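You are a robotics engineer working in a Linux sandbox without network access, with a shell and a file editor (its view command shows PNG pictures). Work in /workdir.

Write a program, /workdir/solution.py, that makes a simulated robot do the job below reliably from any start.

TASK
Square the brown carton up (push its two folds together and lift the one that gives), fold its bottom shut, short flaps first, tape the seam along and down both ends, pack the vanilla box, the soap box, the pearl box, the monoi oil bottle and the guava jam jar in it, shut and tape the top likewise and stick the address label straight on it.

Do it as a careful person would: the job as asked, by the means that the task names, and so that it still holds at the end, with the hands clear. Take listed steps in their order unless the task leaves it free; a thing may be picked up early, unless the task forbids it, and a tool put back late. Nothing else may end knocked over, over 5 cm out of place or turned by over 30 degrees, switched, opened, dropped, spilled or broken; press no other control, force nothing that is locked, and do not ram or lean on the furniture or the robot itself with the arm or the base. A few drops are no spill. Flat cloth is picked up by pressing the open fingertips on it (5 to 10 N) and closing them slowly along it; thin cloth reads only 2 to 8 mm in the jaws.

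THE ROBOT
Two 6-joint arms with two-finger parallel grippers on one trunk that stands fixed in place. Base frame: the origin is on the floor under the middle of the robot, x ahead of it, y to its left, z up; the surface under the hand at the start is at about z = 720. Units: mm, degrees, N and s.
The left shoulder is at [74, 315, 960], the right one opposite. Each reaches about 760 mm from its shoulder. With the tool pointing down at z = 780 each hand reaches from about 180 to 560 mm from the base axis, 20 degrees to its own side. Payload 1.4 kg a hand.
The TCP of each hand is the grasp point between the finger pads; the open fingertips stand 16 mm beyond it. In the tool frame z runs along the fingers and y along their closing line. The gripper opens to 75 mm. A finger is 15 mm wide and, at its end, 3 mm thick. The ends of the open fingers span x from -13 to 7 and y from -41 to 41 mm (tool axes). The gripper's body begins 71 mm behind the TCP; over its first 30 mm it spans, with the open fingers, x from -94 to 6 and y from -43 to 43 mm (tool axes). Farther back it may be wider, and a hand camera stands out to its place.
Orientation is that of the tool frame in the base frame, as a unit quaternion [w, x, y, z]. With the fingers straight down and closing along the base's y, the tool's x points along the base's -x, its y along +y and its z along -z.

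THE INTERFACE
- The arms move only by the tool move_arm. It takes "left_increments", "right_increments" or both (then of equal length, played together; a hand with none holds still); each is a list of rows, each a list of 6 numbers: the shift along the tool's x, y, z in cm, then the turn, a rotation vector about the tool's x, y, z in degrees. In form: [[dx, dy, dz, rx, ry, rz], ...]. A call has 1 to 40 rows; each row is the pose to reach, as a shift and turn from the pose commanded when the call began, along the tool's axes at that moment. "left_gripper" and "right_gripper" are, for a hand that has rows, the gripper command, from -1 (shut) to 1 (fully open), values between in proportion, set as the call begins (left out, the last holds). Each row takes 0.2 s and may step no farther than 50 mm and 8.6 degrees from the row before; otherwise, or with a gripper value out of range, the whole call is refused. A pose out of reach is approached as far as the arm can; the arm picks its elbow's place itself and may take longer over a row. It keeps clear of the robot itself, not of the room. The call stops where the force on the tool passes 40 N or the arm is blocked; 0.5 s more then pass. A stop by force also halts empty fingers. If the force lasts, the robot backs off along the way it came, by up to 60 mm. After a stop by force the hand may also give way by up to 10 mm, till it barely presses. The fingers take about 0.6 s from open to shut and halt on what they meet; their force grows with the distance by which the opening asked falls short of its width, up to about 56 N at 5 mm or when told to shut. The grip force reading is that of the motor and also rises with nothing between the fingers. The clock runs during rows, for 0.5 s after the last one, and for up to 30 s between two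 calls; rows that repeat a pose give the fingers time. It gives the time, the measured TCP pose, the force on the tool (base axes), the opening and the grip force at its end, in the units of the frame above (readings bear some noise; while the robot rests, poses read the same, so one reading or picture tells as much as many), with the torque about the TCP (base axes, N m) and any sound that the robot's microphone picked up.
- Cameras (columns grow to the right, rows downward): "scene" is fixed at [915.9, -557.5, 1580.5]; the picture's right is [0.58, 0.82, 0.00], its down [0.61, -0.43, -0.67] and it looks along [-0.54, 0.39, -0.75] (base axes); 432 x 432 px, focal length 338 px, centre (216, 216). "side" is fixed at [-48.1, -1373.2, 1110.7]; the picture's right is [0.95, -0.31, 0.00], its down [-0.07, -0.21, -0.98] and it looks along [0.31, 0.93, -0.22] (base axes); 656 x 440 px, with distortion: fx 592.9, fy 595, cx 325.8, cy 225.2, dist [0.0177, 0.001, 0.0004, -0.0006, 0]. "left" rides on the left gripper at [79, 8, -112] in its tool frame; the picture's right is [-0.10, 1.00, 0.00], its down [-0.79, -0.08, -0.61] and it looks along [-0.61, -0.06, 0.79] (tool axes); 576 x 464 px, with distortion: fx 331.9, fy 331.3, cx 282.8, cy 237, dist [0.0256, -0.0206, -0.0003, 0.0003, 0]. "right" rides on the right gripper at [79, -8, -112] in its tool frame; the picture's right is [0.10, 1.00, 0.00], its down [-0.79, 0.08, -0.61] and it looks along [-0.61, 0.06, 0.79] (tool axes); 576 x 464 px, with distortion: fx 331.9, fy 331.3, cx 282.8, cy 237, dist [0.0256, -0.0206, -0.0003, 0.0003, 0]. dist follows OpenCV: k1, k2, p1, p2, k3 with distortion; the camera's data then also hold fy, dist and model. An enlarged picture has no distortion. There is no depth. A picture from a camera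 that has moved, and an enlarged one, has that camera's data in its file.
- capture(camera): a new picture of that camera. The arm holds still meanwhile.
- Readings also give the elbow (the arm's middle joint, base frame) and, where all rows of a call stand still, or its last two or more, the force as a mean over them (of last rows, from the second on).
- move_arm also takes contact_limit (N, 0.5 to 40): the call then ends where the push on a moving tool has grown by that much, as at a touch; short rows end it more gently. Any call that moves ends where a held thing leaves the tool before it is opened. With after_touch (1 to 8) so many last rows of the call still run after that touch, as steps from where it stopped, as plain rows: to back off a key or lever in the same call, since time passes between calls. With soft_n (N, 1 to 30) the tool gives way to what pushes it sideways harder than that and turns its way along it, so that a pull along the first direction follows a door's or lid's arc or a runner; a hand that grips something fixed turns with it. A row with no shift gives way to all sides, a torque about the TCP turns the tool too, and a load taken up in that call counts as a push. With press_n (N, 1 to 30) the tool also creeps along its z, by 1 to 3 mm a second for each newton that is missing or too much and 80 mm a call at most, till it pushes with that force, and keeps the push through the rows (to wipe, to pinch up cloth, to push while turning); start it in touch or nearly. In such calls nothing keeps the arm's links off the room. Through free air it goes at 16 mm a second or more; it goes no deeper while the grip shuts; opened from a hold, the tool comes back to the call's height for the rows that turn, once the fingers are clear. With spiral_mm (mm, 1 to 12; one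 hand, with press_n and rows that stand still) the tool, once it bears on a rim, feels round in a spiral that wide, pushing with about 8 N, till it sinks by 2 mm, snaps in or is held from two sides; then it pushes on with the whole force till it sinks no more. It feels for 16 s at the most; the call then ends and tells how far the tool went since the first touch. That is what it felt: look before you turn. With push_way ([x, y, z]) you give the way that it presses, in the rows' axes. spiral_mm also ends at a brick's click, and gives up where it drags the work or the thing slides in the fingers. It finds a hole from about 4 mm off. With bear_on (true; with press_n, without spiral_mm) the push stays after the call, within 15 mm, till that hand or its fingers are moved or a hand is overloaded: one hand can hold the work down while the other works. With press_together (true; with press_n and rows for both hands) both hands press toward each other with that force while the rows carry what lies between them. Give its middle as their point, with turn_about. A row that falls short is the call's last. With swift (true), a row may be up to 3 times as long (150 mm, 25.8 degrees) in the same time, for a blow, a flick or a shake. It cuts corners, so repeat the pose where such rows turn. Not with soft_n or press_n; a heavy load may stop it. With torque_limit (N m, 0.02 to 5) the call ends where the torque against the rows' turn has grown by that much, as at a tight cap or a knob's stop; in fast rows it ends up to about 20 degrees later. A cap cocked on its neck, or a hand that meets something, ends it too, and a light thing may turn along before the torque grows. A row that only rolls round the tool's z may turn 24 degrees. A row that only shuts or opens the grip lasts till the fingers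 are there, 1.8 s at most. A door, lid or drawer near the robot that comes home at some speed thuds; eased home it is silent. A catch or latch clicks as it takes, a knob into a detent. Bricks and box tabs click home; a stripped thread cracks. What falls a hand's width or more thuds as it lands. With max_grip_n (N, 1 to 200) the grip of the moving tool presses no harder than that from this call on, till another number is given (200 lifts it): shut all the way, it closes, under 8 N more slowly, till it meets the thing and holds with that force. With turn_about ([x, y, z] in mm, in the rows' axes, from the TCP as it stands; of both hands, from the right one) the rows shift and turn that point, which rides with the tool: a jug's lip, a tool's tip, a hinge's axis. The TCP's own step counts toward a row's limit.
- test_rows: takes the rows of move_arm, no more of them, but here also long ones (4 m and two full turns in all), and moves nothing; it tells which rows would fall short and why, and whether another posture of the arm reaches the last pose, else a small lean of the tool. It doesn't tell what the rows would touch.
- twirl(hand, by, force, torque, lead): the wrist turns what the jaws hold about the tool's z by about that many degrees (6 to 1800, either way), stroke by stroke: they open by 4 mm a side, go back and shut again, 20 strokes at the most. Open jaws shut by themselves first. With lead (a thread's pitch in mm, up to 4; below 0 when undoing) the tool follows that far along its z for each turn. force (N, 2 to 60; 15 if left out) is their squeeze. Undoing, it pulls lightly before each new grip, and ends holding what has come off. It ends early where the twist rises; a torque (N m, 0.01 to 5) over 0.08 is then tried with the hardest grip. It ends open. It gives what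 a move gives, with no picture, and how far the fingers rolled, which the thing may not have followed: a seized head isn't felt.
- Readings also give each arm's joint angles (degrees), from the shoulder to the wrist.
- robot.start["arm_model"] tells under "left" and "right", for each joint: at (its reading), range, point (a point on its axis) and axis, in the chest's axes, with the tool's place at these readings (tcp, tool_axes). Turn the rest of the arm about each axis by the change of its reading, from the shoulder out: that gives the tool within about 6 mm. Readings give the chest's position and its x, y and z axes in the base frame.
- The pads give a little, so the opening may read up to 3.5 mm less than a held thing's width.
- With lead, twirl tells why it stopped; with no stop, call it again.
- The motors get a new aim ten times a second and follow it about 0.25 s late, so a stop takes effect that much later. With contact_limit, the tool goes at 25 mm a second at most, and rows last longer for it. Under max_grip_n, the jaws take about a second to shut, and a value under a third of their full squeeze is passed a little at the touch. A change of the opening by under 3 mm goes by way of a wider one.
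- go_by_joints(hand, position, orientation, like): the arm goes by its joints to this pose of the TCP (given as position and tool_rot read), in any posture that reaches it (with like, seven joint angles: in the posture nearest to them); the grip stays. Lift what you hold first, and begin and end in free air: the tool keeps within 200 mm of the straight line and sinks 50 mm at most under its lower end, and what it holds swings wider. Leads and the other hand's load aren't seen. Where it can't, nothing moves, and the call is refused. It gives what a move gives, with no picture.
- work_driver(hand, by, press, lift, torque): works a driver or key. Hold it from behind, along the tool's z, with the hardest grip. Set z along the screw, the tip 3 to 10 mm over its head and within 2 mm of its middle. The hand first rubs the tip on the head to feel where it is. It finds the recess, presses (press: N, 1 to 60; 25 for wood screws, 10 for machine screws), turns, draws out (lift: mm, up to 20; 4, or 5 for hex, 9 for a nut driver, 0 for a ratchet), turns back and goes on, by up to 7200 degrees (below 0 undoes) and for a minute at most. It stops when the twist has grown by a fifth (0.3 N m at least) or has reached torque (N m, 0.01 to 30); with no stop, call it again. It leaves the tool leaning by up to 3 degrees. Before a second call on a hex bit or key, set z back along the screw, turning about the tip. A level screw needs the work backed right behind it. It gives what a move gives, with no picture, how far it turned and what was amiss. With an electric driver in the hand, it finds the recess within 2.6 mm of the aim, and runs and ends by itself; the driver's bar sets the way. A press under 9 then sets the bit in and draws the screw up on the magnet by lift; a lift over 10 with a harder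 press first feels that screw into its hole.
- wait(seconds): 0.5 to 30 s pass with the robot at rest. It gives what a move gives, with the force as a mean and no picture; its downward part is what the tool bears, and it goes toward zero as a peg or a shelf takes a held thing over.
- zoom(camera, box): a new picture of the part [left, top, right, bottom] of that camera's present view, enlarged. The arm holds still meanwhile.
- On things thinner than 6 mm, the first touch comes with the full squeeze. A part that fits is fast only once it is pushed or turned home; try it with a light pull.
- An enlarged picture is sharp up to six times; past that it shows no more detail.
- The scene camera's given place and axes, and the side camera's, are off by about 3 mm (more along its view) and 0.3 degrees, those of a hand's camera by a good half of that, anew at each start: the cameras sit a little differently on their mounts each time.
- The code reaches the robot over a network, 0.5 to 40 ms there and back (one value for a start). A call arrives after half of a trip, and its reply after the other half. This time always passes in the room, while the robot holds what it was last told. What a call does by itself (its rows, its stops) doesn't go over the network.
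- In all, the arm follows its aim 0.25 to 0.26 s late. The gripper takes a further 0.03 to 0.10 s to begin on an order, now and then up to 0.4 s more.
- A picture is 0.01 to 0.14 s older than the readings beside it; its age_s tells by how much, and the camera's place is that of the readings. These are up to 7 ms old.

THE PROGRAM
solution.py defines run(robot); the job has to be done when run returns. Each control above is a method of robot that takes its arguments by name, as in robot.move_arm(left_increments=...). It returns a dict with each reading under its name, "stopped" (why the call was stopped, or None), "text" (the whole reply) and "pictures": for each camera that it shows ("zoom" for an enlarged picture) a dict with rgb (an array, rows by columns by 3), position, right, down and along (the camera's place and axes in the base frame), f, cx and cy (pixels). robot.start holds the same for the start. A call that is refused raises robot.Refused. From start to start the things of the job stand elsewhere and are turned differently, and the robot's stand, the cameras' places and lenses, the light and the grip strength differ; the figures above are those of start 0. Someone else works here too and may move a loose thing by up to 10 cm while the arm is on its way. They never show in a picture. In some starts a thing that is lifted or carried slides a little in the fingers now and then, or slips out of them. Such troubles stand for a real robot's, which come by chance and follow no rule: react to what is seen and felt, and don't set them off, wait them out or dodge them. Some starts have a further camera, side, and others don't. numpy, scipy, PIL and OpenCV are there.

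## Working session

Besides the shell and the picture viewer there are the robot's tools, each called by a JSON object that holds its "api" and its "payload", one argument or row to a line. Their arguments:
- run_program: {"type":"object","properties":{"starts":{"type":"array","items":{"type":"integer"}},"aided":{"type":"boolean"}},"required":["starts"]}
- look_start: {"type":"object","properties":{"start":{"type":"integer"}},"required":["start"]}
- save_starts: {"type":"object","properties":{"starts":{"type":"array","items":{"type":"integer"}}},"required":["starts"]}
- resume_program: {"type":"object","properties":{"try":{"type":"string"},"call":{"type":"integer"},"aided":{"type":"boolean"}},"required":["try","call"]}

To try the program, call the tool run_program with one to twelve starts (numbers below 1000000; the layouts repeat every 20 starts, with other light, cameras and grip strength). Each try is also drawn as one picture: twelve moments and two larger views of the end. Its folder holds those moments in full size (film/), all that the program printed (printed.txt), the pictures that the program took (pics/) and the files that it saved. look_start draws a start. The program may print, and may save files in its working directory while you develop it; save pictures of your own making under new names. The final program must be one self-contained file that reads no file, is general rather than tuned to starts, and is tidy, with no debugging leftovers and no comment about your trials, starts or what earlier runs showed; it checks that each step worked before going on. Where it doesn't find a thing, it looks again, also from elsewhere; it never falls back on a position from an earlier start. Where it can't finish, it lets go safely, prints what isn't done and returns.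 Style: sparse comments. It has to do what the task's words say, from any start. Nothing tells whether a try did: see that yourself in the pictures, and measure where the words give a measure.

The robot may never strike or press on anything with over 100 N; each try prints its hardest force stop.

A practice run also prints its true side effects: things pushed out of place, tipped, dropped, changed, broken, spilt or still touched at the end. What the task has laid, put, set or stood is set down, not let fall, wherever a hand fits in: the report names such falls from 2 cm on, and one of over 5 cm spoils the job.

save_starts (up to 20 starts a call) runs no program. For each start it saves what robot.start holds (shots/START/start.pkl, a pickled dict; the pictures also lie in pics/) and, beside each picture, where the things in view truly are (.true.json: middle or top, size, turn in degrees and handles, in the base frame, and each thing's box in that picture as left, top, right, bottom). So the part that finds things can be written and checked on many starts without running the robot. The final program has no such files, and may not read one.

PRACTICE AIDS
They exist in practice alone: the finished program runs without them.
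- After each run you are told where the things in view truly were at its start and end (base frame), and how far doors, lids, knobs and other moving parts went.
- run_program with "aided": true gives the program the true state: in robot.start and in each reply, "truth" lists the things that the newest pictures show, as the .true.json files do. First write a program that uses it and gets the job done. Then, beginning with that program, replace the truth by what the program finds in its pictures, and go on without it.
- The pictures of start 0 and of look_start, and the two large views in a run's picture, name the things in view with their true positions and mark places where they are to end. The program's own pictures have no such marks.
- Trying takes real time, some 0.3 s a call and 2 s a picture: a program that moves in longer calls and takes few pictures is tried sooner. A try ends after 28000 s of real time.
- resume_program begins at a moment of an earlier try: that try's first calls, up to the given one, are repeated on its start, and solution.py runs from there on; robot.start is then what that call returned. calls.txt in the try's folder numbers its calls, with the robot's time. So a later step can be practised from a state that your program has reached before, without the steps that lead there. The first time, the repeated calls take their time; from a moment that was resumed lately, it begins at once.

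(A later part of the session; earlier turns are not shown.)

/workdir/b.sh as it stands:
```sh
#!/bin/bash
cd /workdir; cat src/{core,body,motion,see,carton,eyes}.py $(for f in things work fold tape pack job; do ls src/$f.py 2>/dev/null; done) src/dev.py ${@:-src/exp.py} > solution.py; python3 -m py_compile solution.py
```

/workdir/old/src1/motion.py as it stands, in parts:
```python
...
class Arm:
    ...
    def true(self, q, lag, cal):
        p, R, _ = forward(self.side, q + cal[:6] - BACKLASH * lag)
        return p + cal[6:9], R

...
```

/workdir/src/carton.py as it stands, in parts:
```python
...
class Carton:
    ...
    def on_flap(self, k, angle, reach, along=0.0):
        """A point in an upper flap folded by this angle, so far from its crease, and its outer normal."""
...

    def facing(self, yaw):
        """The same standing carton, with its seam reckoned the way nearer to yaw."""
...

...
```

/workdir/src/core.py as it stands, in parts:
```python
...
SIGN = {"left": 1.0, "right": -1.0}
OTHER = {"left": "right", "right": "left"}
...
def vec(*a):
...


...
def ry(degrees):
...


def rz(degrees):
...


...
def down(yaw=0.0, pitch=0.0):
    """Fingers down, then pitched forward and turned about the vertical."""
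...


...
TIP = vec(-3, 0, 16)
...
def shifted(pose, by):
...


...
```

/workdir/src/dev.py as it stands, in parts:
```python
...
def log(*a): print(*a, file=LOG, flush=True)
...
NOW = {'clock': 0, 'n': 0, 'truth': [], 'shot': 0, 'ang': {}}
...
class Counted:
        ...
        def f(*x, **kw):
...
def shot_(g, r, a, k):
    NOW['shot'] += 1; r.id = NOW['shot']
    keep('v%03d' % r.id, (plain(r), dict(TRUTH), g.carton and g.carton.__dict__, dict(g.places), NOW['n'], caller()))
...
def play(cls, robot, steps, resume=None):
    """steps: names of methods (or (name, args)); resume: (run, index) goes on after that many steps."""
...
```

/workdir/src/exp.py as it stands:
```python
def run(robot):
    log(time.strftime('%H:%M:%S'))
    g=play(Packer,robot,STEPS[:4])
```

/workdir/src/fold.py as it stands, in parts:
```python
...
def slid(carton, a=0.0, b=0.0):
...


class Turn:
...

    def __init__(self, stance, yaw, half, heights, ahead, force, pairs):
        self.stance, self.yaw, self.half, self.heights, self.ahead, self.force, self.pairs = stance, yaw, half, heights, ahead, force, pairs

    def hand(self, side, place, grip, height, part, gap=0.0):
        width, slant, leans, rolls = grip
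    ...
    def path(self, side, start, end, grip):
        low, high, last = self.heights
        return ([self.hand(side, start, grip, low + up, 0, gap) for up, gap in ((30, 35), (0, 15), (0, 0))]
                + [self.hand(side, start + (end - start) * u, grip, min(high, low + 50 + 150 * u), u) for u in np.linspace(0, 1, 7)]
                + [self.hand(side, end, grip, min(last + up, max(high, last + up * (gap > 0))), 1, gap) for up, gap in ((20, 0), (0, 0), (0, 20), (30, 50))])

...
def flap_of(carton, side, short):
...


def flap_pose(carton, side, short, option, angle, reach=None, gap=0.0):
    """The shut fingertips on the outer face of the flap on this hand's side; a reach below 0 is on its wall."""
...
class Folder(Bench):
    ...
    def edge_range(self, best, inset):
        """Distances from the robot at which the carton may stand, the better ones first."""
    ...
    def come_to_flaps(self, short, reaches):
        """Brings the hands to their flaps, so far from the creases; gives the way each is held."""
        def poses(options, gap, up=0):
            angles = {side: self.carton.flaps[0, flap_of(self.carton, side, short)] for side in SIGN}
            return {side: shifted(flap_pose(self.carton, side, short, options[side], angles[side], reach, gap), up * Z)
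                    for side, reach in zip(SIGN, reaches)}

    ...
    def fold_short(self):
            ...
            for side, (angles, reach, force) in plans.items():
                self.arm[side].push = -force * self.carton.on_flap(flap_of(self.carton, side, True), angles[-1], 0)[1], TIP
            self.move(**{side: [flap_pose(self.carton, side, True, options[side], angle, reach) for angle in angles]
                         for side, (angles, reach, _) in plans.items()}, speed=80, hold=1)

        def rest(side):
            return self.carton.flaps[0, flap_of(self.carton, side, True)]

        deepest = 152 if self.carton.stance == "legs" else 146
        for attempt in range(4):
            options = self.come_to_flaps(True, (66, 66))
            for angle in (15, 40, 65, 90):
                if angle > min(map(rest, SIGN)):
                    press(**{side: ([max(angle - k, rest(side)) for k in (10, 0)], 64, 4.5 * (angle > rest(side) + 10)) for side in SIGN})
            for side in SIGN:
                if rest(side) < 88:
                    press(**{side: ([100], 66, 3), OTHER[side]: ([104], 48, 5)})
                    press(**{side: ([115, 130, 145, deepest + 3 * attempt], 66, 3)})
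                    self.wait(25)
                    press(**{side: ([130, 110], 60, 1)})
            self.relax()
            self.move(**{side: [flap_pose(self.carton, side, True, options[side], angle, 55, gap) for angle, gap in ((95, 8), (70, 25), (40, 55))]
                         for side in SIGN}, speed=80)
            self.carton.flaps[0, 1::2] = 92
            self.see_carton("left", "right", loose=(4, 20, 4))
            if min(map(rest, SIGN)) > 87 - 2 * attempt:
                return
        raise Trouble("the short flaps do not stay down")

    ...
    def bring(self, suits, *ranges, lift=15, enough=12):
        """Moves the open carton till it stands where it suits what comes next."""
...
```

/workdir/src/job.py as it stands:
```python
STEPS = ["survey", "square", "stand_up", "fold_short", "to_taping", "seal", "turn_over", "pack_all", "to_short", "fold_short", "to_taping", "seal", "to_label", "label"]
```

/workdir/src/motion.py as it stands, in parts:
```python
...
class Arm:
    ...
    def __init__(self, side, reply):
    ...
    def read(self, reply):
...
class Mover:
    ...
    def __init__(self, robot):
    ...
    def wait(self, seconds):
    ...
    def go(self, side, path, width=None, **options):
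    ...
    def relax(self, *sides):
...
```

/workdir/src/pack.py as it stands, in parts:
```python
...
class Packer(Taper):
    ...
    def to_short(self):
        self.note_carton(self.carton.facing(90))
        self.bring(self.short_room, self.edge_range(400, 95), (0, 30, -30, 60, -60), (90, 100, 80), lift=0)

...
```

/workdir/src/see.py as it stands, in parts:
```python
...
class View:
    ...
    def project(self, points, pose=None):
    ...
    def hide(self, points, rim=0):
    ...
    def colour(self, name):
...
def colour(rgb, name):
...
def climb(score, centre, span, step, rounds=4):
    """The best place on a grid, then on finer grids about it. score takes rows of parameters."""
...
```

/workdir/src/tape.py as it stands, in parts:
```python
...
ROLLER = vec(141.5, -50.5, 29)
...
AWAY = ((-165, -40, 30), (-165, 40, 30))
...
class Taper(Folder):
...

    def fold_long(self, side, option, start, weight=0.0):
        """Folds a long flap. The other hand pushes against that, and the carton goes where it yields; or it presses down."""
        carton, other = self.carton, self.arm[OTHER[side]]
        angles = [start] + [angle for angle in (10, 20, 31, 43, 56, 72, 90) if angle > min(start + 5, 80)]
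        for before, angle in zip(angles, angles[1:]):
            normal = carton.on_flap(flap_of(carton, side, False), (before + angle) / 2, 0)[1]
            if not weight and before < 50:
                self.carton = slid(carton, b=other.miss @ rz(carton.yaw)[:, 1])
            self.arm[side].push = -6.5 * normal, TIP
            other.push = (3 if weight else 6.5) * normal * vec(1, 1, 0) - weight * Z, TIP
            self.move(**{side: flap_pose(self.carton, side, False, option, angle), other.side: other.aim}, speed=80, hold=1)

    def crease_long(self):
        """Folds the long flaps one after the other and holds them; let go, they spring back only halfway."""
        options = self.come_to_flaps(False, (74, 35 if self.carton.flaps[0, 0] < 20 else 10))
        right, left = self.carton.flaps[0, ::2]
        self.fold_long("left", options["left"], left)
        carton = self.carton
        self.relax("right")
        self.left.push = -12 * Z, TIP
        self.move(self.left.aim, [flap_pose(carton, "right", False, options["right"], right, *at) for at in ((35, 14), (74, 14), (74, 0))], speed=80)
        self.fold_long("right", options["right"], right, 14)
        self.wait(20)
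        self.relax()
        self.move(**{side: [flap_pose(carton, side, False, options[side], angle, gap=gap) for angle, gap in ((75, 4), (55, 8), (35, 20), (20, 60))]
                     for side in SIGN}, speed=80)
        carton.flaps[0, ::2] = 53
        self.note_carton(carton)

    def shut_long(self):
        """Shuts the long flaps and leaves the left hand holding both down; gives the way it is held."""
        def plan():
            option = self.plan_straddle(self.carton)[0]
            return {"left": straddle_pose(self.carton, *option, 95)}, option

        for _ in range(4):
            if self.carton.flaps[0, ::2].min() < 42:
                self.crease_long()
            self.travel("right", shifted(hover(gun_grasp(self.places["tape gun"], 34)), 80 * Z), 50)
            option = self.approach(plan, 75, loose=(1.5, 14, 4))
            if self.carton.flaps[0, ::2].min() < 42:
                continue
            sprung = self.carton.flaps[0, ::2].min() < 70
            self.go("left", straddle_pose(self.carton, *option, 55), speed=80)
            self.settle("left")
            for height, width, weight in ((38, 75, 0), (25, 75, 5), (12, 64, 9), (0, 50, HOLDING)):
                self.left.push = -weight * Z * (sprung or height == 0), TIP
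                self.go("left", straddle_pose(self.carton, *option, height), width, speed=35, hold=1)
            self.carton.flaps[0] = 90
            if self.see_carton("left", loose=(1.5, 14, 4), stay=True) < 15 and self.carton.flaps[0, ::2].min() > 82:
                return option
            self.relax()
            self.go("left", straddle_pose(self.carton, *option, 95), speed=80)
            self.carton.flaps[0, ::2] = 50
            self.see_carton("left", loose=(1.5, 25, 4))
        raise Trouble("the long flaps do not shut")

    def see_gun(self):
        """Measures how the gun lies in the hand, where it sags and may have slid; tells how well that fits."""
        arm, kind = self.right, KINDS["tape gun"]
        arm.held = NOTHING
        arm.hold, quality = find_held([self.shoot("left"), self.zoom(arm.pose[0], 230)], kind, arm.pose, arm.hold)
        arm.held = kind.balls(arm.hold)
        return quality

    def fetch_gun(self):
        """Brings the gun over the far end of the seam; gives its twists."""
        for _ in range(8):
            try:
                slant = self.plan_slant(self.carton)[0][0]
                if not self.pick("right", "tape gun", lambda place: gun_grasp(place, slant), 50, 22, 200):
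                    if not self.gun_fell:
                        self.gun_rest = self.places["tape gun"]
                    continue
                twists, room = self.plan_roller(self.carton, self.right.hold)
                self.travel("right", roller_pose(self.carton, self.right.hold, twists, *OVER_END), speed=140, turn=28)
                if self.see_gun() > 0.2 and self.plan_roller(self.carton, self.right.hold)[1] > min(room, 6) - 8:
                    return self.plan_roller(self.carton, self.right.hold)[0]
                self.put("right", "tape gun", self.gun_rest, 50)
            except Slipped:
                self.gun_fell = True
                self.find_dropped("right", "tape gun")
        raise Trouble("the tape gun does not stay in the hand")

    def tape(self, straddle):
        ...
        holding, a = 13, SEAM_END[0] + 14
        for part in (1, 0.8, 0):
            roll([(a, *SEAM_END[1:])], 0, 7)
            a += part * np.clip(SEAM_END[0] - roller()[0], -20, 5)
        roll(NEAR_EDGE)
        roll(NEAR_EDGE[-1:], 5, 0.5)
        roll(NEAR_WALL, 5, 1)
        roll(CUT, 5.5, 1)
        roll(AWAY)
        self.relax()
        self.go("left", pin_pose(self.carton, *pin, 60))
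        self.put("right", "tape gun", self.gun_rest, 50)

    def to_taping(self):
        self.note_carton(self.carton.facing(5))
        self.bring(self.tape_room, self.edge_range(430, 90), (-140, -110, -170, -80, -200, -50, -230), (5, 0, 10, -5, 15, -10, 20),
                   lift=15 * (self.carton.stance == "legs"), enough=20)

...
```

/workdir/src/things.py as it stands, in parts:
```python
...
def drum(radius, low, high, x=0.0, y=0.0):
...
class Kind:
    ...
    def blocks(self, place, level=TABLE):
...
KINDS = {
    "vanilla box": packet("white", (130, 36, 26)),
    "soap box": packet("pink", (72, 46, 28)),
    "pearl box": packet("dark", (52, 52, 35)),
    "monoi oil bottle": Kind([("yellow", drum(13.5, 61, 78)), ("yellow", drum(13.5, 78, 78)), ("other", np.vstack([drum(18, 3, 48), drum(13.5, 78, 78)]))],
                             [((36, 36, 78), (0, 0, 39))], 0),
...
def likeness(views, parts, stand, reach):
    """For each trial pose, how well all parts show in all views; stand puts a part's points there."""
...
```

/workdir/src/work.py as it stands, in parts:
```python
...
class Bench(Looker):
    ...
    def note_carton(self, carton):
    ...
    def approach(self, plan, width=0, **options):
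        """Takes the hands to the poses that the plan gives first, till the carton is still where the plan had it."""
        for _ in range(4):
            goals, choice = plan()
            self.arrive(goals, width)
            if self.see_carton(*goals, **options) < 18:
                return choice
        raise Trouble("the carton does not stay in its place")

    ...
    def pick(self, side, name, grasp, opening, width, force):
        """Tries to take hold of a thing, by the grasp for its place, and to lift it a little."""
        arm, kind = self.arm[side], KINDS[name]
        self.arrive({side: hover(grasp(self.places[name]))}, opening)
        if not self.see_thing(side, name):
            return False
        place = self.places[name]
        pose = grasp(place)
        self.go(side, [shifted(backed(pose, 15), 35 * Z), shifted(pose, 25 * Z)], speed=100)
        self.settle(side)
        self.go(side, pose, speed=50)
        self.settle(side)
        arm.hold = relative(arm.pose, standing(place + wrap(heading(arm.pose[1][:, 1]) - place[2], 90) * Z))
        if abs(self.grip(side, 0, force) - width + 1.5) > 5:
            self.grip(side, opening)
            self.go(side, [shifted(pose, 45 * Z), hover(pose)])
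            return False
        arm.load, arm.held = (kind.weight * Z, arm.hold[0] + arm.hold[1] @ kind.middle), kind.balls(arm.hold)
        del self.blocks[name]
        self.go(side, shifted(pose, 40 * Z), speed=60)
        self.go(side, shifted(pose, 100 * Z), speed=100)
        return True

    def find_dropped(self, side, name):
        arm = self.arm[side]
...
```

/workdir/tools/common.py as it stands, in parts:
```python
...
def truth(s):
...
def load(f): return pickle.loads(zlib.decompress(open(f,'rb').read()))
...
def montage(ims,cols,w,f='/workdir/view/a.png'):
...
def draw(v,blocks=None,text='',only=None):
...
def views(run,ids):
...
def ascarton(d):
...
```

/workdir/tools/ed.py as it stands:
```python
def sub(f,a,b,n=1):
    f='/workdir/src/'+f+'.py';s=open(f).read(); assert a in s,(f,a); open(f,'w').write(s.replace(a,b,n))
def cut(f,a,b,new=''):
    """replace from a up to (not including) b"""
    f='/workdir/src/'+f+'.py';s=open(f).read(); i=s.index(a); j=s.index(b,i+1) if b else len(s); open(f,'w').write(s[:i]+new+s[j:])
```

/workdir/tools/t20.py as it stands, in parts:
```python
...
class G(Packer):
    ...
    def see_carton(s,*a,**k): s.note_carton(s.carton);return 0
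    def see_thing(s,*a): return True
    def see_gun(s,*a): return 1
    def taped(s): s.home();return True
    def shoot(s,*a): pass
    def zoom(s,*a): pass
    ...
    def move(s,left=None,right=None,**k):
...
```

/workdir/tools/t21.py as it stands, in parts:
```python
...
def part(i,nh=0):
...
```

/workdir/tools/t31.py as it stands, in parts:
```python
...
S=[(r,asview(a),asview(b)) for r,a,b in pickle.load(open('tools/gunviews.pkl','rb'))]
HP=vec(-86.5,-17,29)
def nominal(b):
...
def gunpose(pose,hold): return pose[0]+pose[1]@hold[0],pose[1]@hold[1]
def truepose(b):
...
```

View /workdir/view/a.png

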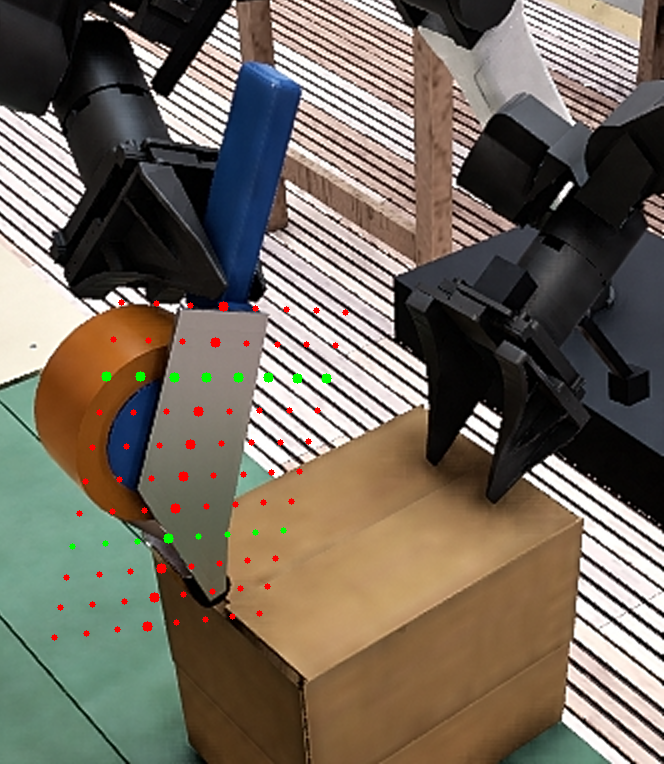

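```bash
cd /workdir; sed -i 's/HP=vec(-86.5,-17,29)/HP=vec(-94,-15,29)/' tools/t31.py; cat > tools/t32.py <<'E'
__name__='x';exec(open('tools/t31.py').read())
PLATE=np.array([(-38,28,0),(-38,-28,0),(70,26,0),(148,-42,0),(140,-60,0)],float)
hub,handle,roll=KINDS['tape gun'].parts
roller=("tape",drum(12.5,5,53,*ROLLER[:2]))
def find_held2(views,pose,hold):
    def holds(rows):
        return ry(rows[:, 2]) @ hold[0] + rows[:, :1] * X + rows[:, 1:2] * Z, ry(rows[:, 2]) @ hold[1]
    def score(reach):
        def value(rows):
            p, R = holds(rows)
            p, R = pose[0] + p @ pose[1].T, pose[1] @ R
            return sum(likeness([v], parts, lambda points: np.einsum("nij,mj->nmi", R, points) + p[:, None], reach)*w for v,parts,w in views) - ((rows / (60, 60, 70)) ** 2).sum(1)
        return value
    row = climb(score(4), (0, 0, 0), (16, 16, 14), (4, 4, 2), 1)[0]
    row, quality = climb(score(2), row, (4, 4, 2), (2, 2, 1), 3)
    return tuple(part[0] for part in holds(row[None])), quality,row
ims=[]
for r,a,b in S:
    pose,hold=nominal(b);c=ascarton(b.guess);pt,Rt=truepose(b);tr=pt+Rt@ROLLER;out=[]
    p,R=gunpose(pose,hold);behind=(b.p-p)@R[:,2]<0
    if behind: b.hide(p+PLATE@R.T,8)
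    parts=[handle,roll]+[hub]*(not behind)
    for vs in ([(b,parts,1)],[(a,[roller],1)],[(b,parts,.6),(a,[roller],.4)]):
        h,q,row=find_held2(vs,pose,hold);p1,R1=gunpose(pose,h);out.append('%s q%.2f %s'%((p1+R1@ROLLER-tr)@rz(c.yaw),q,row))
    print(r,'nom',(p+R@ROLLER-tr)@rz(c.yaw),*out,sep=' | ')
    for v,pp in((a,[roller]),(b,parts)):
        im=draw(v)
        for sh,pts in pp: cv2.polylines(im,[cv2.convexHull(np.int32(8*v.project(p1+pts@R1.T)))],True,(0,255,255),1,cv2.LINE_AA,3)
        ims.append(im)
montage([ims[i] for i in (0,1,2,3,10,11,12,13,16,17,22,23)],4,450)
E
OMP_NUM_THREADS=1 python3 tools/t32.py
```

```text
052_start0 | nom | [ 3.6 -2.5 -5.2] | [ -3.8 -12.6   9.3] q0.25 [  8.8 -17.5   0.2] | [-5.2 -7.1 13.7] q0.22 [ 16.5 -13.   -0.5] | [ -5.9 -17.6  13.2] q0.16 [ 13.8 -16.1  -2.5]
053_start0 | nom | [-0.1  4.7 -6.4] | [-3.5 -5.1 -0.8] q0.16 [ -0.4 -13.8   0.7] | [-1.1 -0.  -5. ] q0.26 [ 0.5 -2.  -1. ] | [-1.1  0.6 -5. ] q0.17 [ -3.8 -10.2   2. ]
054_start0 | nom | [ 1.8  3.5 -6.4] | [-2.3 -5.6  1. ] q0.18 [  1.  -15.4   1.1] | [ 1.   0.3 -5.3] q0.24 [-1.2 -4.8  0.5] | [ 0.8  0.4 -4.8] q0.16 [ -3.6 -10.6   2.4]
056_start0 | nom | [-2.4  3.8 -8.6] | [-6.5 -6.2 -1.3] q0.19 [  1.8 -13.5   0.2] | [-4.  -0.4 -5.8] q0.24 [ 2.1 -2.2 -1. ] | [-4.3 -0.7 -5.1] q0.17 [ -1.3 -10.6   1.6]
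057_start0 | nom | [ -0.5   3.8 -10.5] | [-5.1 -3.1 -1.5] q0.18 [  3.5 -14.4   1.2] | [-2.8  1.5 -5.7] q0.24 [ 2.7 -6.1  0.5] | [-2.9  1.1 -5.6] q0.18 [  0.3 -10.9   2. ]
059_start0 | nom | [ -0.1 -15.1  -7.1] | [-2.7  0.7  1.7] q0.42 [ 7.6 -5.6  5.1] | [  3.8  -1.7 -13.4] q0.30 [-5.6  4.2  3.8] | [-3.  -1.4  1.9] q0.28 [ 7.9 -5.7  4.5]
059_start4 | nom | [ 0.5 -0.1  4.3] | [2.4 5.4 1.1] q0.27 [-6.  -3.7  3.6] | [-4.3 -6.5 13.7] q0.32 [ 9.2 -3.8 -2.4] | [ 1.4 -5.2  1.2] q0.17 [-4.  0. -1.]
059_start4 | nom | [1.7 4.2 4.3] | [3.2 8.1 1.8] q0.27 [-5.3 -4.2  3.1] | [-3.4 -6.2 13.8] q0.32 [ 8.2 -5.6 -3. ] | [-3.2 -6.1 13.4] q0.15 [ 6.8 -7.7 -2.2]
059_start4 | nom | [ 2.1 -0.2  1.5] | [ 3.8  3.  -1.6] q0.27 [-8.2 -7.9  4.3] | [-4.9 -6.7 16. ] q0.32 [13.2 -8.5 -1.8] | [ 4.1 -6.5 -4.1] q0.20 [-11.1  -8.    1.9]
059_start4 | nom | [ 3.5 -0.5  8.3] | [ 5.6 16.9  6.8] q0.27 [0.8 5.  3.9] | [ 0.9 -9.4 12.2] q0.37 [ 2.5 -3.9 -2.1] | [ 1.5 -9.5 11. ] q0.20 [ 0.9 -4.2 -1.8]
059_start4 | nom | [-4.5 -1.4  7.2] | [ 0.1  4.1 -1.9] q0.29 [-11.    0.6   3.2] | [-7.3 -7.6 12.5] q0.34 [ 4.  -4.2 -1.4] | [-1.3 -7.  -1. ] q0.17 [-7.6  5.4 -2. ]
059_start4 | nom | [ 1.7 -0.3  1.6] | [ -0.  -11.7   3.3] q0.20 [-0.2 -3.5 -2.5] | [-3.8 -5.9 12.9] q0.31 [ 9.5 -8.3 -1. ] | [-3.5 -5.6 12.3] q0.12 [ 8.3 -9.2 -0.5]
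```

View /workdir/view/a.png

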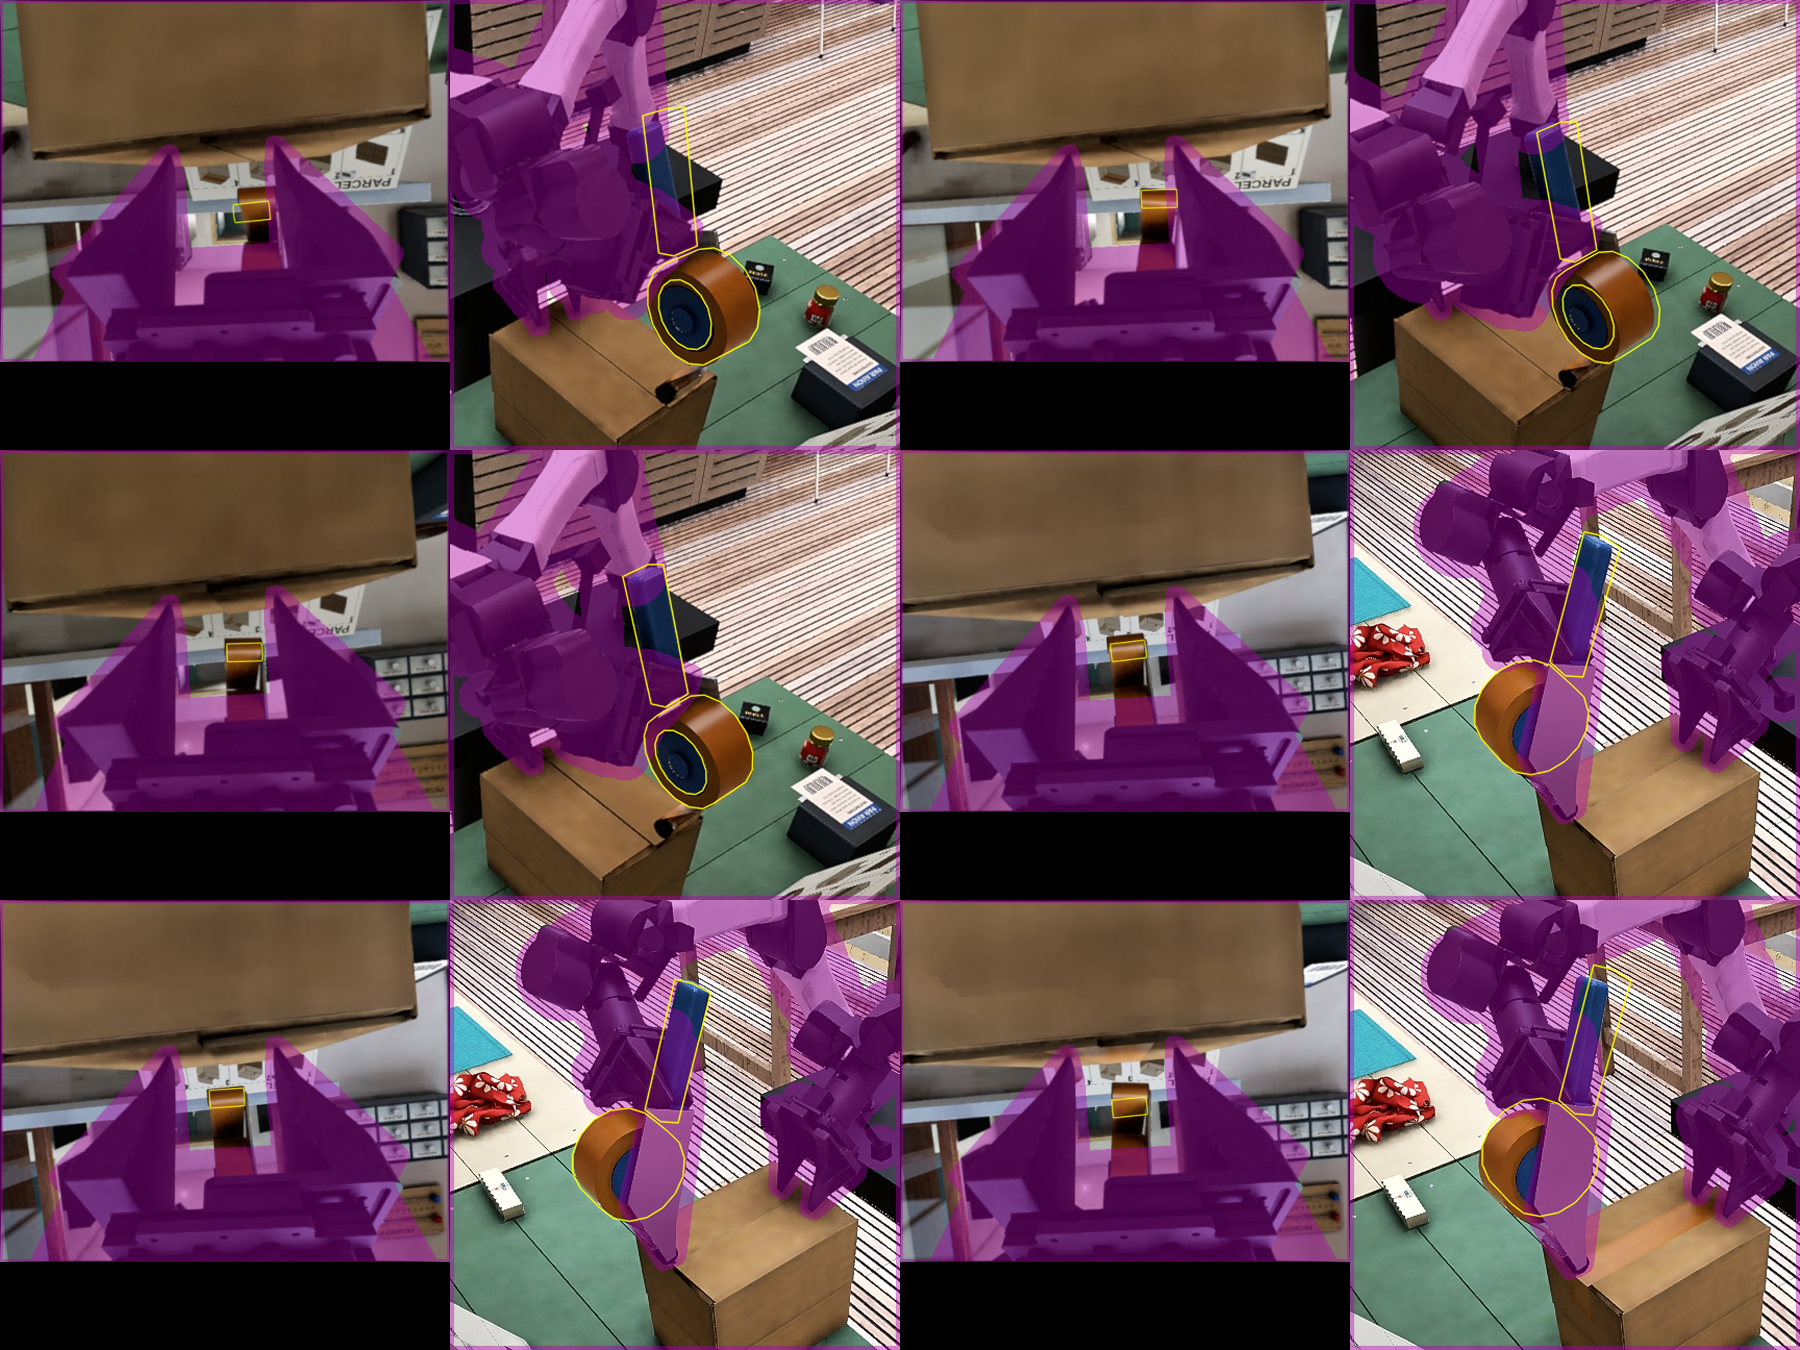

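```bash
cd /workdir; python3 - <<'E'
exec(open('tools/common.py').read())
import glob
fs=sorted(glob.glob('runs/00[1-5]*/pics/*.png'));print(len(fs),[f[5:] for f in fs][:40])
T=truth(0)
for k,t in T.items():
    if 'flap' not in k and 'wall' not in k: print({a:b for a,b in t.items() if a not in('box',)})
print([k for k in json.load(open('shots/0/pics/000_scene.true.json'))])
E
ls pics view old | head -60 | tr '\n' ' '
```

```text
0 []
{'name': 'brown carton', 'centre': [405.0, 35.0, 722.0], 'size': [240.0, 111.0, 4.0], 'yaw': -90.0, 'tilt': 0, 'foot_top_z': [720.0, 723.0]}
{'name': 'vanilla box', 'centre': [488.0, -574.0, 733.0], 'size': [130.0, 36.0, 26.0], 'yaw': 179.0, 'tilt': 0, 'foot_top_z': [720.0, 746.0]}
{'name': 'brown carton inside', 'top': [355.0, 35.0, 808.0], 'size': [228.0, 158.0], 'yaw': -90.0}
{'name': 'soap box', 'centre': [349.0, 301.0, 734.0], 'size': [72.0, 46.0, 28.0], 'yaw': -39.0, 'tilt': 0, 'foot_top_z': [720.0, 748.0]}
{'name': 'pearl box', 'centre': [313.0, 402.0, 737.0], 'size': [52.0, 52.0, 35.0], 'yaw': 36.0, 'tilt': 0, 'foot_top_z': [720.0, 755.0]}
{'name': 'monoi oil bottle', 'centre': [242.0, 315.0, 759.0], 'size': [36.0, 36.0, 78.0], 'yaw': 64.0, 'tilt': 0, 'foot_top_z': [720.0, 798.0]}
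{'name': 'guava jam jar', 'centre': [444.0, 419.0, 753.0], 'size': [46.0, 46.0, 66.0], 'yaw': -56.0, 'tilt': 0, 'foot_top_z': [720.0, 786.0]}
{'name': 'address label', 'centre': [565.0, 295.0, 795.0], 'size': [76.0, 114.0, 0.0], 'yaw': -90.0, 'tilt': 0, 'foot_top_z': [794.0, 796.0]}
['time_s', 'things']
old: common.py src1  pics:  view: V0.pkl a.png b.png poses0.pkl t20a.txt t20b.txt 
```

```bash
cd /workdir; python3 - <<'E'
exec(open('tools/common.py').read())
# rectify the poster from hand-camera views
best=[]
for run in ['060_start5','060_start2','060_start7','059_start0']:
    for v in views(run,range(4,24)):
        w=v.colour('white')[:200].mean();best.append((w,run,v.id,v))
best.sort(key=lambda t:-t[0]);print([(round(b[0],2),b[1],b[2]) for b in best[:6]])
montage([b[3].rgb[:,:,::-1].copy() for b in best[:4]],2,860)
E
ls runs | head -30 | tr '\n' ' '
```

```text
[(np.float32(0.51), '059_start0', 21), (np.float32(0.45), '060_start5', 21), (np.float32(0.22), '060_start7', 18), (np.float32(0.2), '059_start0', 23), (np.float32(0.2), '059_start0', 9), (np.float32(0.19), '060_start2', 21)]
002_start10 003_start0 004_start0 004_start1 004_start5 005_start0 006_start0 006_start1 006_start5 007_start19 007_start4 008_start0 009_start0 010_start0 011_start0 012_start0 013_start0 014_start0 015_start0 016_start0 017_start0 018_start0 019_start0 020_start0 021_start0 022_start0 023_start0 024_start0 025_start0 026_start0 
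```

View /workdir/view/a.png

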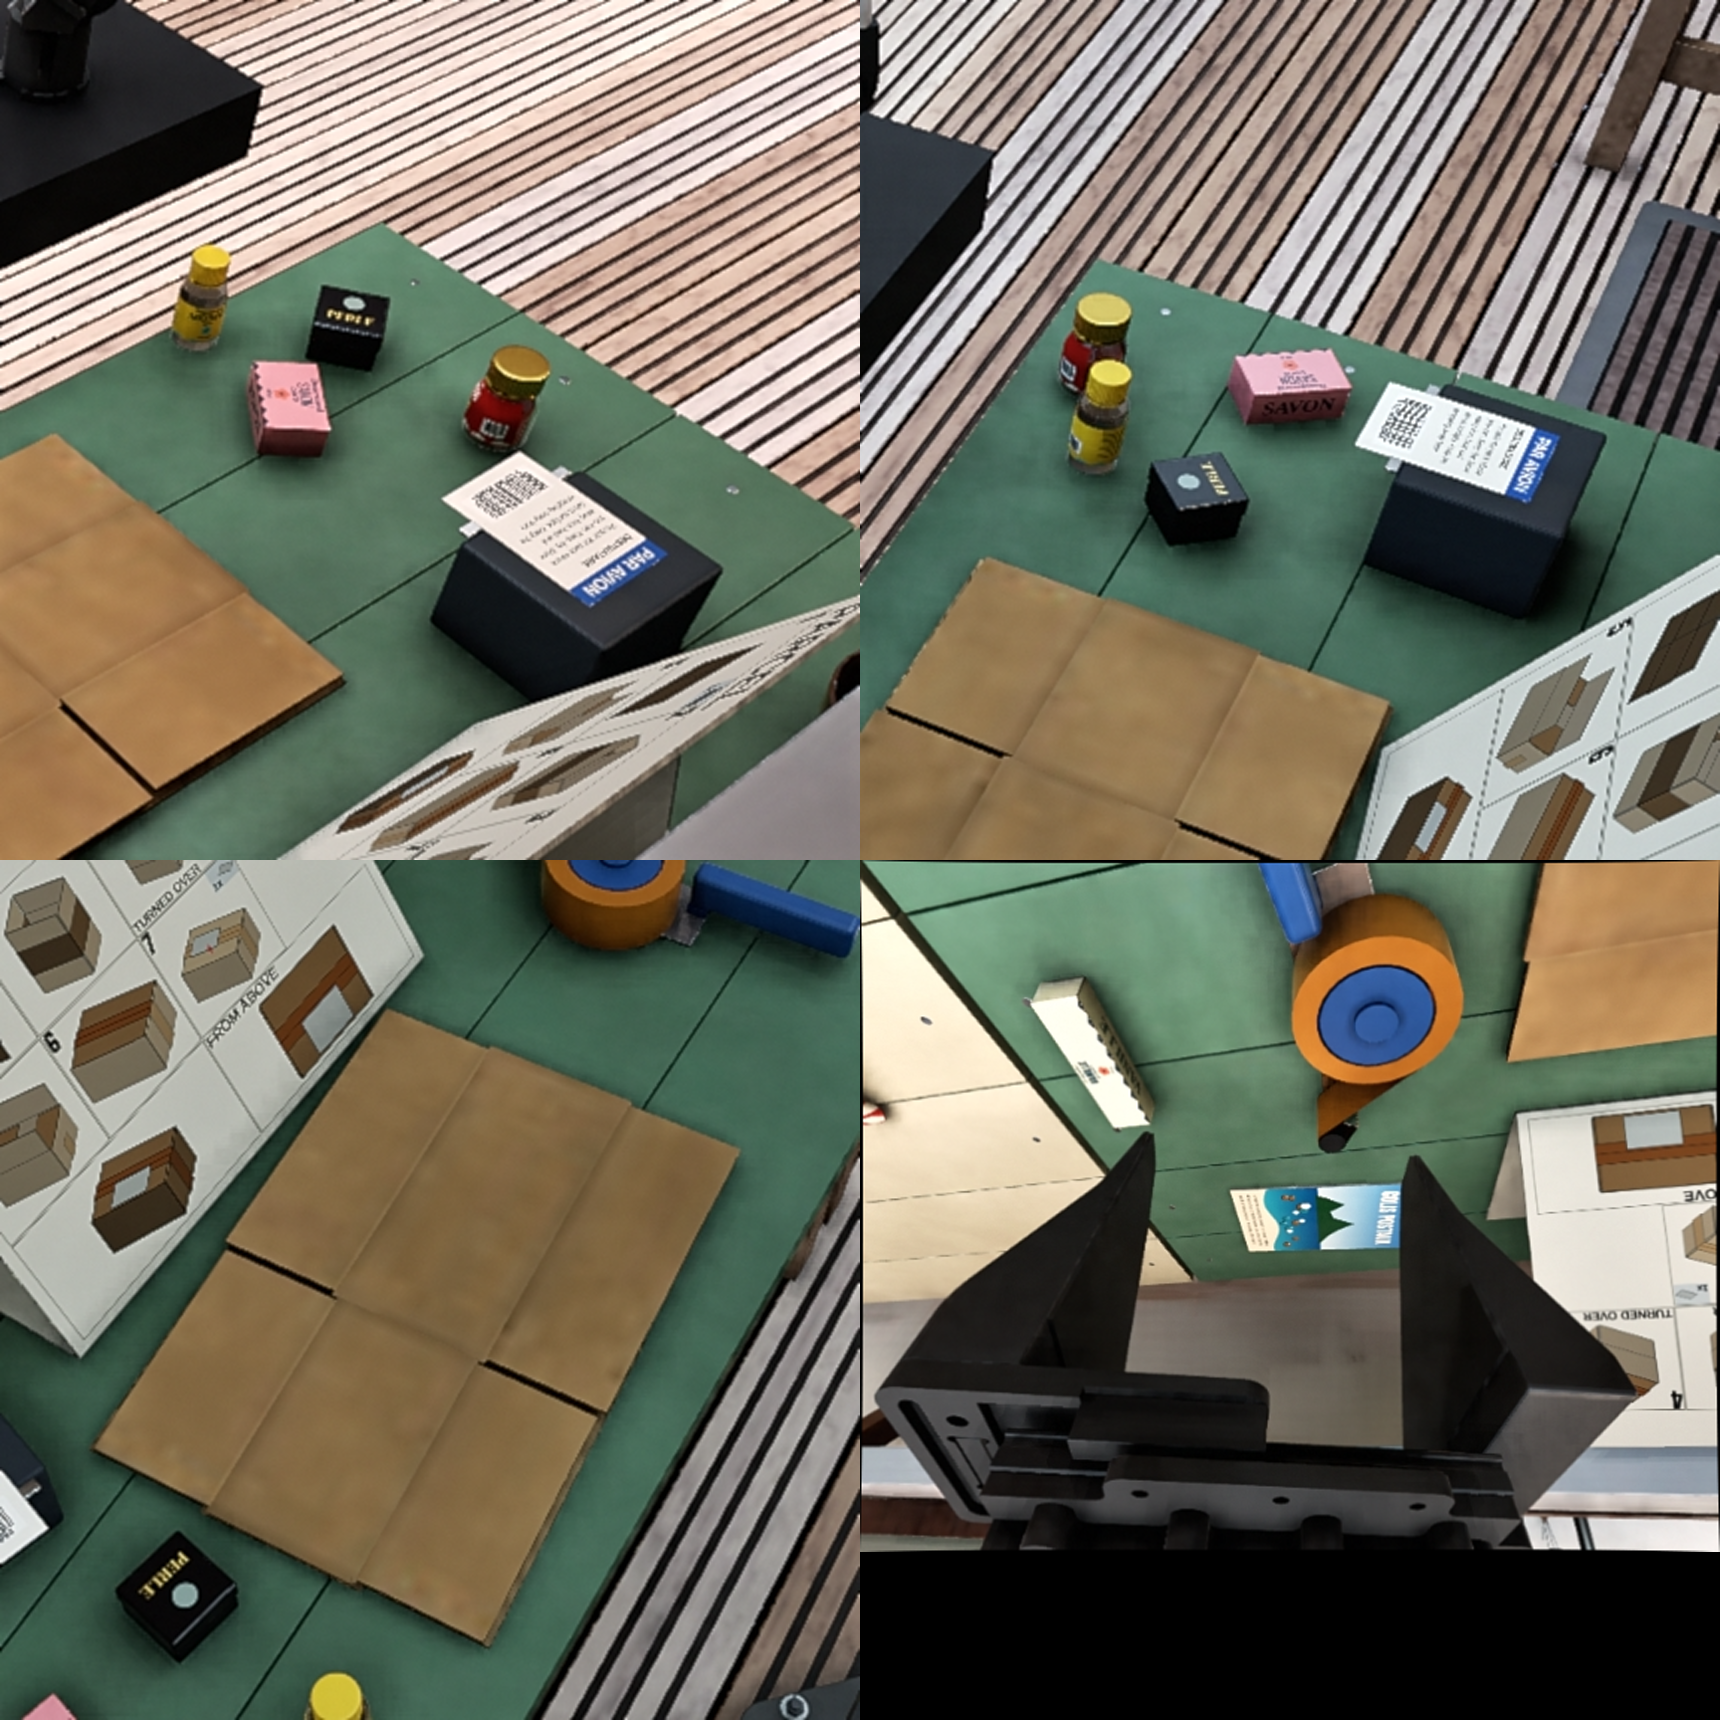

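```bash
cd /workdir; python3 - <<'E'
exec(open('tools/ed.py').read())
# set the carton down without sliding on its walls
sub('fold','for up, gap in ((20, 0), (0, 0), (0, 20), (30, 50))])','for up, gap in ((24, 0), (self.drop, 0), (self.drop, 20), (30, 50))])')
sub('fold','''    def __init__(self, stance, yaw, half, heights, ahead, force, pairs):
        self.stance, self.yaw, self.half, self.heights, self.ahead, self.force, self.pairs = stance, yaw, half, heights, ahead, force, pairs
''','''    def __init__(self, stance, yaw, half, heights, ahead, force, pairs):
        self.stance, self.yaw, self.half, self.heights, self.ahead, self.force, self.pairs = stance, yaw, half, heights, ahead, force, pairs
        self.drop = 7 * (stance == "legs")
''')
sub('fold','''        deepest = 152 if self.carton.stance == "legs" else 146
''','')
sub('fold','''[115, 130, 145, deepest + 3 * attempt], 66, 3)})
                    self.wait(25)''','''[115, 130, 145, 153 + 3 * attempt], 66, 3)})
                    self.wait(12)''')
sub('fold','''            if min(map(rest, SIGN)) > 87 - 2 * attempt:
''','''            if rest("left") > 86.5 - 2 * attempt and rest("right") > 81 - 2 * attempt:
''')
sub('fold','if rest(side) < 88:','if rest(side) < 87:')
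sub('tape','''        self.note_carton(self.carton.facing(5))
''','')
sub('pack','''        self.note_carton(self.carton.facing(90))
        self.bring(self.short_room, self.edge_range(400, 95), (0, 30, -30, 60, -60), (90, 100, 80), lift=0)''',
'''        self.bring(self.short_room, self.edge_range(400, 95), (0, 30, -30, 60, -60), (-90, -80, -100), lift=0)''')
# long flaps: notice a jam
cut('tape','    def fold_long','    def shut_long','''    def fold_long(self, side, option, start, weight=0.0):
        """Folds a long flap. The other hand pushes against that, and the carton goes where it yields; or it presses down."""
        carton, other = self.carton, self.arm[OTHER[side]]
        angles = [start] + [angle for angle in (10, 20, 31, 43, 56, 72, 90) if angle > min(start + 5, 80)]
        for before, angle in zip(angles, angles[1:]):
            normal = carton.on_flap(flap_of(carton, side, False), (before + angle) / 2, 0)[1]
            if not weight and before < 50:
                self.carton = slid(carton, b=other.miss @ rz(carton.yaw)[:, 1])
            self.arm[side].push = -6.5 * normal, TIP
            other.push = (3 if weight else 6.5) * normal * vec(1, 1, 0) - weight * Z, TIP
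            moved = self.move(**{side: flap_pose(self.carton, side, False, option, angle), other.side: other.aim}, speed=80, hold=1)
            if not moved or (angle < 60 and (self.arm[side].miss - other.miss * (not weight)) @ normal > 22):
                return False
        return True

    def crease_long(self, first):
        """Folds the long flaps one after the other and holds them; let go, they spring back only halfway."""
        def angle(side):
            return self.carton.flaps[0, flap_of(self.carton, side, False)]

        second = OTHER[first]
        options = self.come_to_flaps(False, {first: 74, second: 35 if angle(second) < 20 else 10})
        folded = self.fold_long(first, options[first], angle(first))
        if folded:
            self.relax(second)
            self.arm[first].push = -12 * Z, TIP
            self.move(**{first: self.arm[first].aim, second: [flap_pose(self.carton, second, False, options[second], angle(second), *at)
                                                              for at in ((35, 14), (74, 14), (74, 0))]}, speed=80)
            folded = self.fold_long(second, options[second], angle(second), 14)
        if folded:
            self.wait(20)
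        self.relax()
        way = ((75, 4), (55, 8), (35, 20), (20, 60)) if folded else ((20, 30), (10, 60))
        self.move(**{side: [flap_pose(self.carton, side, False, options[side], at, gap=gap) for at, gap in way] for side in SIGN}, speed=80)
        self.carton.flaps[0, ::2] = 53 if folded else 15
        self.note_carton(self.carton)
        if not folded:
            self.see_carton("left", "right", loose=(1.5, 25, 4))

''')
sub('tape','''        for _ in range(4):
            if self.carton.flaps[0, ::2].min() < 42:
                self.crease_long()
''','''        for first in ("left", "right") * 2:
            if self.carton.flaps[0, ::2].min() < 42:
                self.crease_long(first)
            if self.carton.flaps[0, ::2].min() < 42:
                continue
''')
sub('fold','''                    for side, reach in zip(SIGN, reaches)}''','''                    for side, reach in reaches.items()}''')
sub('fold','self.come_to_flaps(True, (66, 66))','self.come_to_flaps(True, {"left": 66, "right": 66})')
# gun: nominal hold for now
cut('tape','    def see_gun','    def fetch_gun','''    def see_gun(self):
        self.shoot("right"), self.shoot("left"), self.zoom(self.right.pose[0], 230)
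        return 1

''')
sub('work','''        del self.blocks[name]
        self.go(side, shifted(pose, 40 * Z), speed=60)
        self.go(side, shifted(pose, 100 * Z), speed=100)
''','''        del self.blocks[name]
        self.shoot(side)
        self.go(side, shifted(pose, 40 * Z), speed=60)
        self.go(side, shifted(pose, 100 * Z), speed=100)
        self.shoot(side)
''')
sub('tape','''        roll(AWAY)
''','''        roll(AWAY)
        self.shoot("right")
''')
sub('dev',"NOW['shot'] += 1; r.id = NOW['shot']","NOW['shot'] += 1; r.id = NOW['shot']; r.arms = {s: (m.pose, m.hold, m.width, m.aim) for s, m in g.arm.items()}")
open('src/exp.py','w').write('''def run(robot):
    log(time.strftime('%H:%M:%S'))
    g=play(Packer,robot,STEPS)
''')
E
./b.sh; export OMP_NUM_THREADS=1; (python3 tools/t20.py '[0,3]' > view/t20a.txt 2>&1 &  python3 tools/t20.py '[1,11]' > view/t20b.txt 2>&1; wait); cat view/t20a.txt view/t20b.txt | cut -c1-250
```

```text
# 0 edge 223 405,35,0 ?tape420,-377,9 0.37
   to_taping 433,-110,5 cpu1 drag433,-110,5:47
   pack_all 403,100,-30 cpu7 drag398,30,-105:66 drag403,100,-30:80
   to_short 398,0,-90 cpu0 drag398,0,-90:106
   to_taping 433,-80,10 cpu31 drag416,-40,-40:69 drag433,-80,10:77
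   seal 434,-80,10 cpu7 REACH travel l 0
   t739 calls 363 cpu 62
# 3 edge 370 491,6,3 ?tape586,-360,19 0.60
   to_taping 460,-140,0 cpu13 drag495,-70,45:36 drag460,-140,0:36
   seal 461,-140,0 cpu6 beside(-70,46):1 GAP tape 32
   pack_all 490,60,-30 cpu10 pack(46,0):-53 restage vani415,-330,-5 drag485,10,-100:27 drag490,60,-30:65 pack(34,-6):-4 restage pear415,280,-3 pack(10,0):0 restage mono415,280,-3
   to_short 465,0,-90 cpu0 drag465,0,-90:77
   to_taping 480,-140,0 cpu24 drag502,-70,-45:72 drag480,-140,0:56
   seal 482,-140,0 cpu5 beside(-70,46):1 GAP tape 31 CGAP roll 20
   t806 calls 405 cpu 70
# 1 edge 176 355,-15,0 ?tape373,-425,10 0.33
   square 355,-151,0 cpu2 slide0,-25 BODY raise_walls r -2 BODY lift r -2
   fold_short 390,0,100 cpu2 REACH travel r -1
   to_taping 410,-110,5 cpu2 drag410,-110,5:46
   pack_all 400,-30,-100 cpu8 drag400,-30,-100:89
   to_taping 410,-50,15 cpu38 bring(410,-50,15):3 drag405,-40,-42:80 drag410,-50,15:81
   seal 411,-50,15 cpu8 REACH travel l -2 slant(22):3 GAP roll 30 GAP roll 30 roller((-5,0)):3
   t731 calls 353 cpu 74
# 11 edge 210 377,29,-4 ?tape501,-371,5 0.27
   to_taping 410,-110,5 cpu2 drag410,-110,5:55
   pack_all 390,100,-30 cpu8 drag395,30,-105:62 drag390,100,-30:81 pack(34,-6):-16 restage(10,0,0):-2 pick(-14):-2 restage soap290,430,59
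   to_short 390,0,-90 cpu0 drag390,0,-90:103
   to_taping 410,-80,20 cpu37 bring(410,-80,20):-1 drag400,-40,-35:68 drag410,-80,20:61
   seal 411,-79,20 cpu4 roller((-5,0)):3 beside(0,45,-62):-1 slant(34):0 GAP roll 15 GAP roll 15 roller((-5,0)):2
   to_label 420,40,-5 cpu0 label(-12,90):-1
   t776 calls 391 cpu 67
```

{"api": "run_program", "payload": {
  "starts": [0,1,3,4,5,7,9,11,13,15],
  "aided": true
}}

```text
start 0: the simulator could not run this start; take another

start 1: the simulator could not run this start; take another

start 3: the simulator could not run this start; take another

start 4: the simulator could not run this start; take another

start 5: the simulator could not run this start; take another

start 7: the simulator could not run this start; take another

start 9: the simulator could not run this start; take another

start 11: the simulator could not run this start; take another

start 13: the simulator could not run this start; take another

start 15: the simulator could not run this start; take another
```

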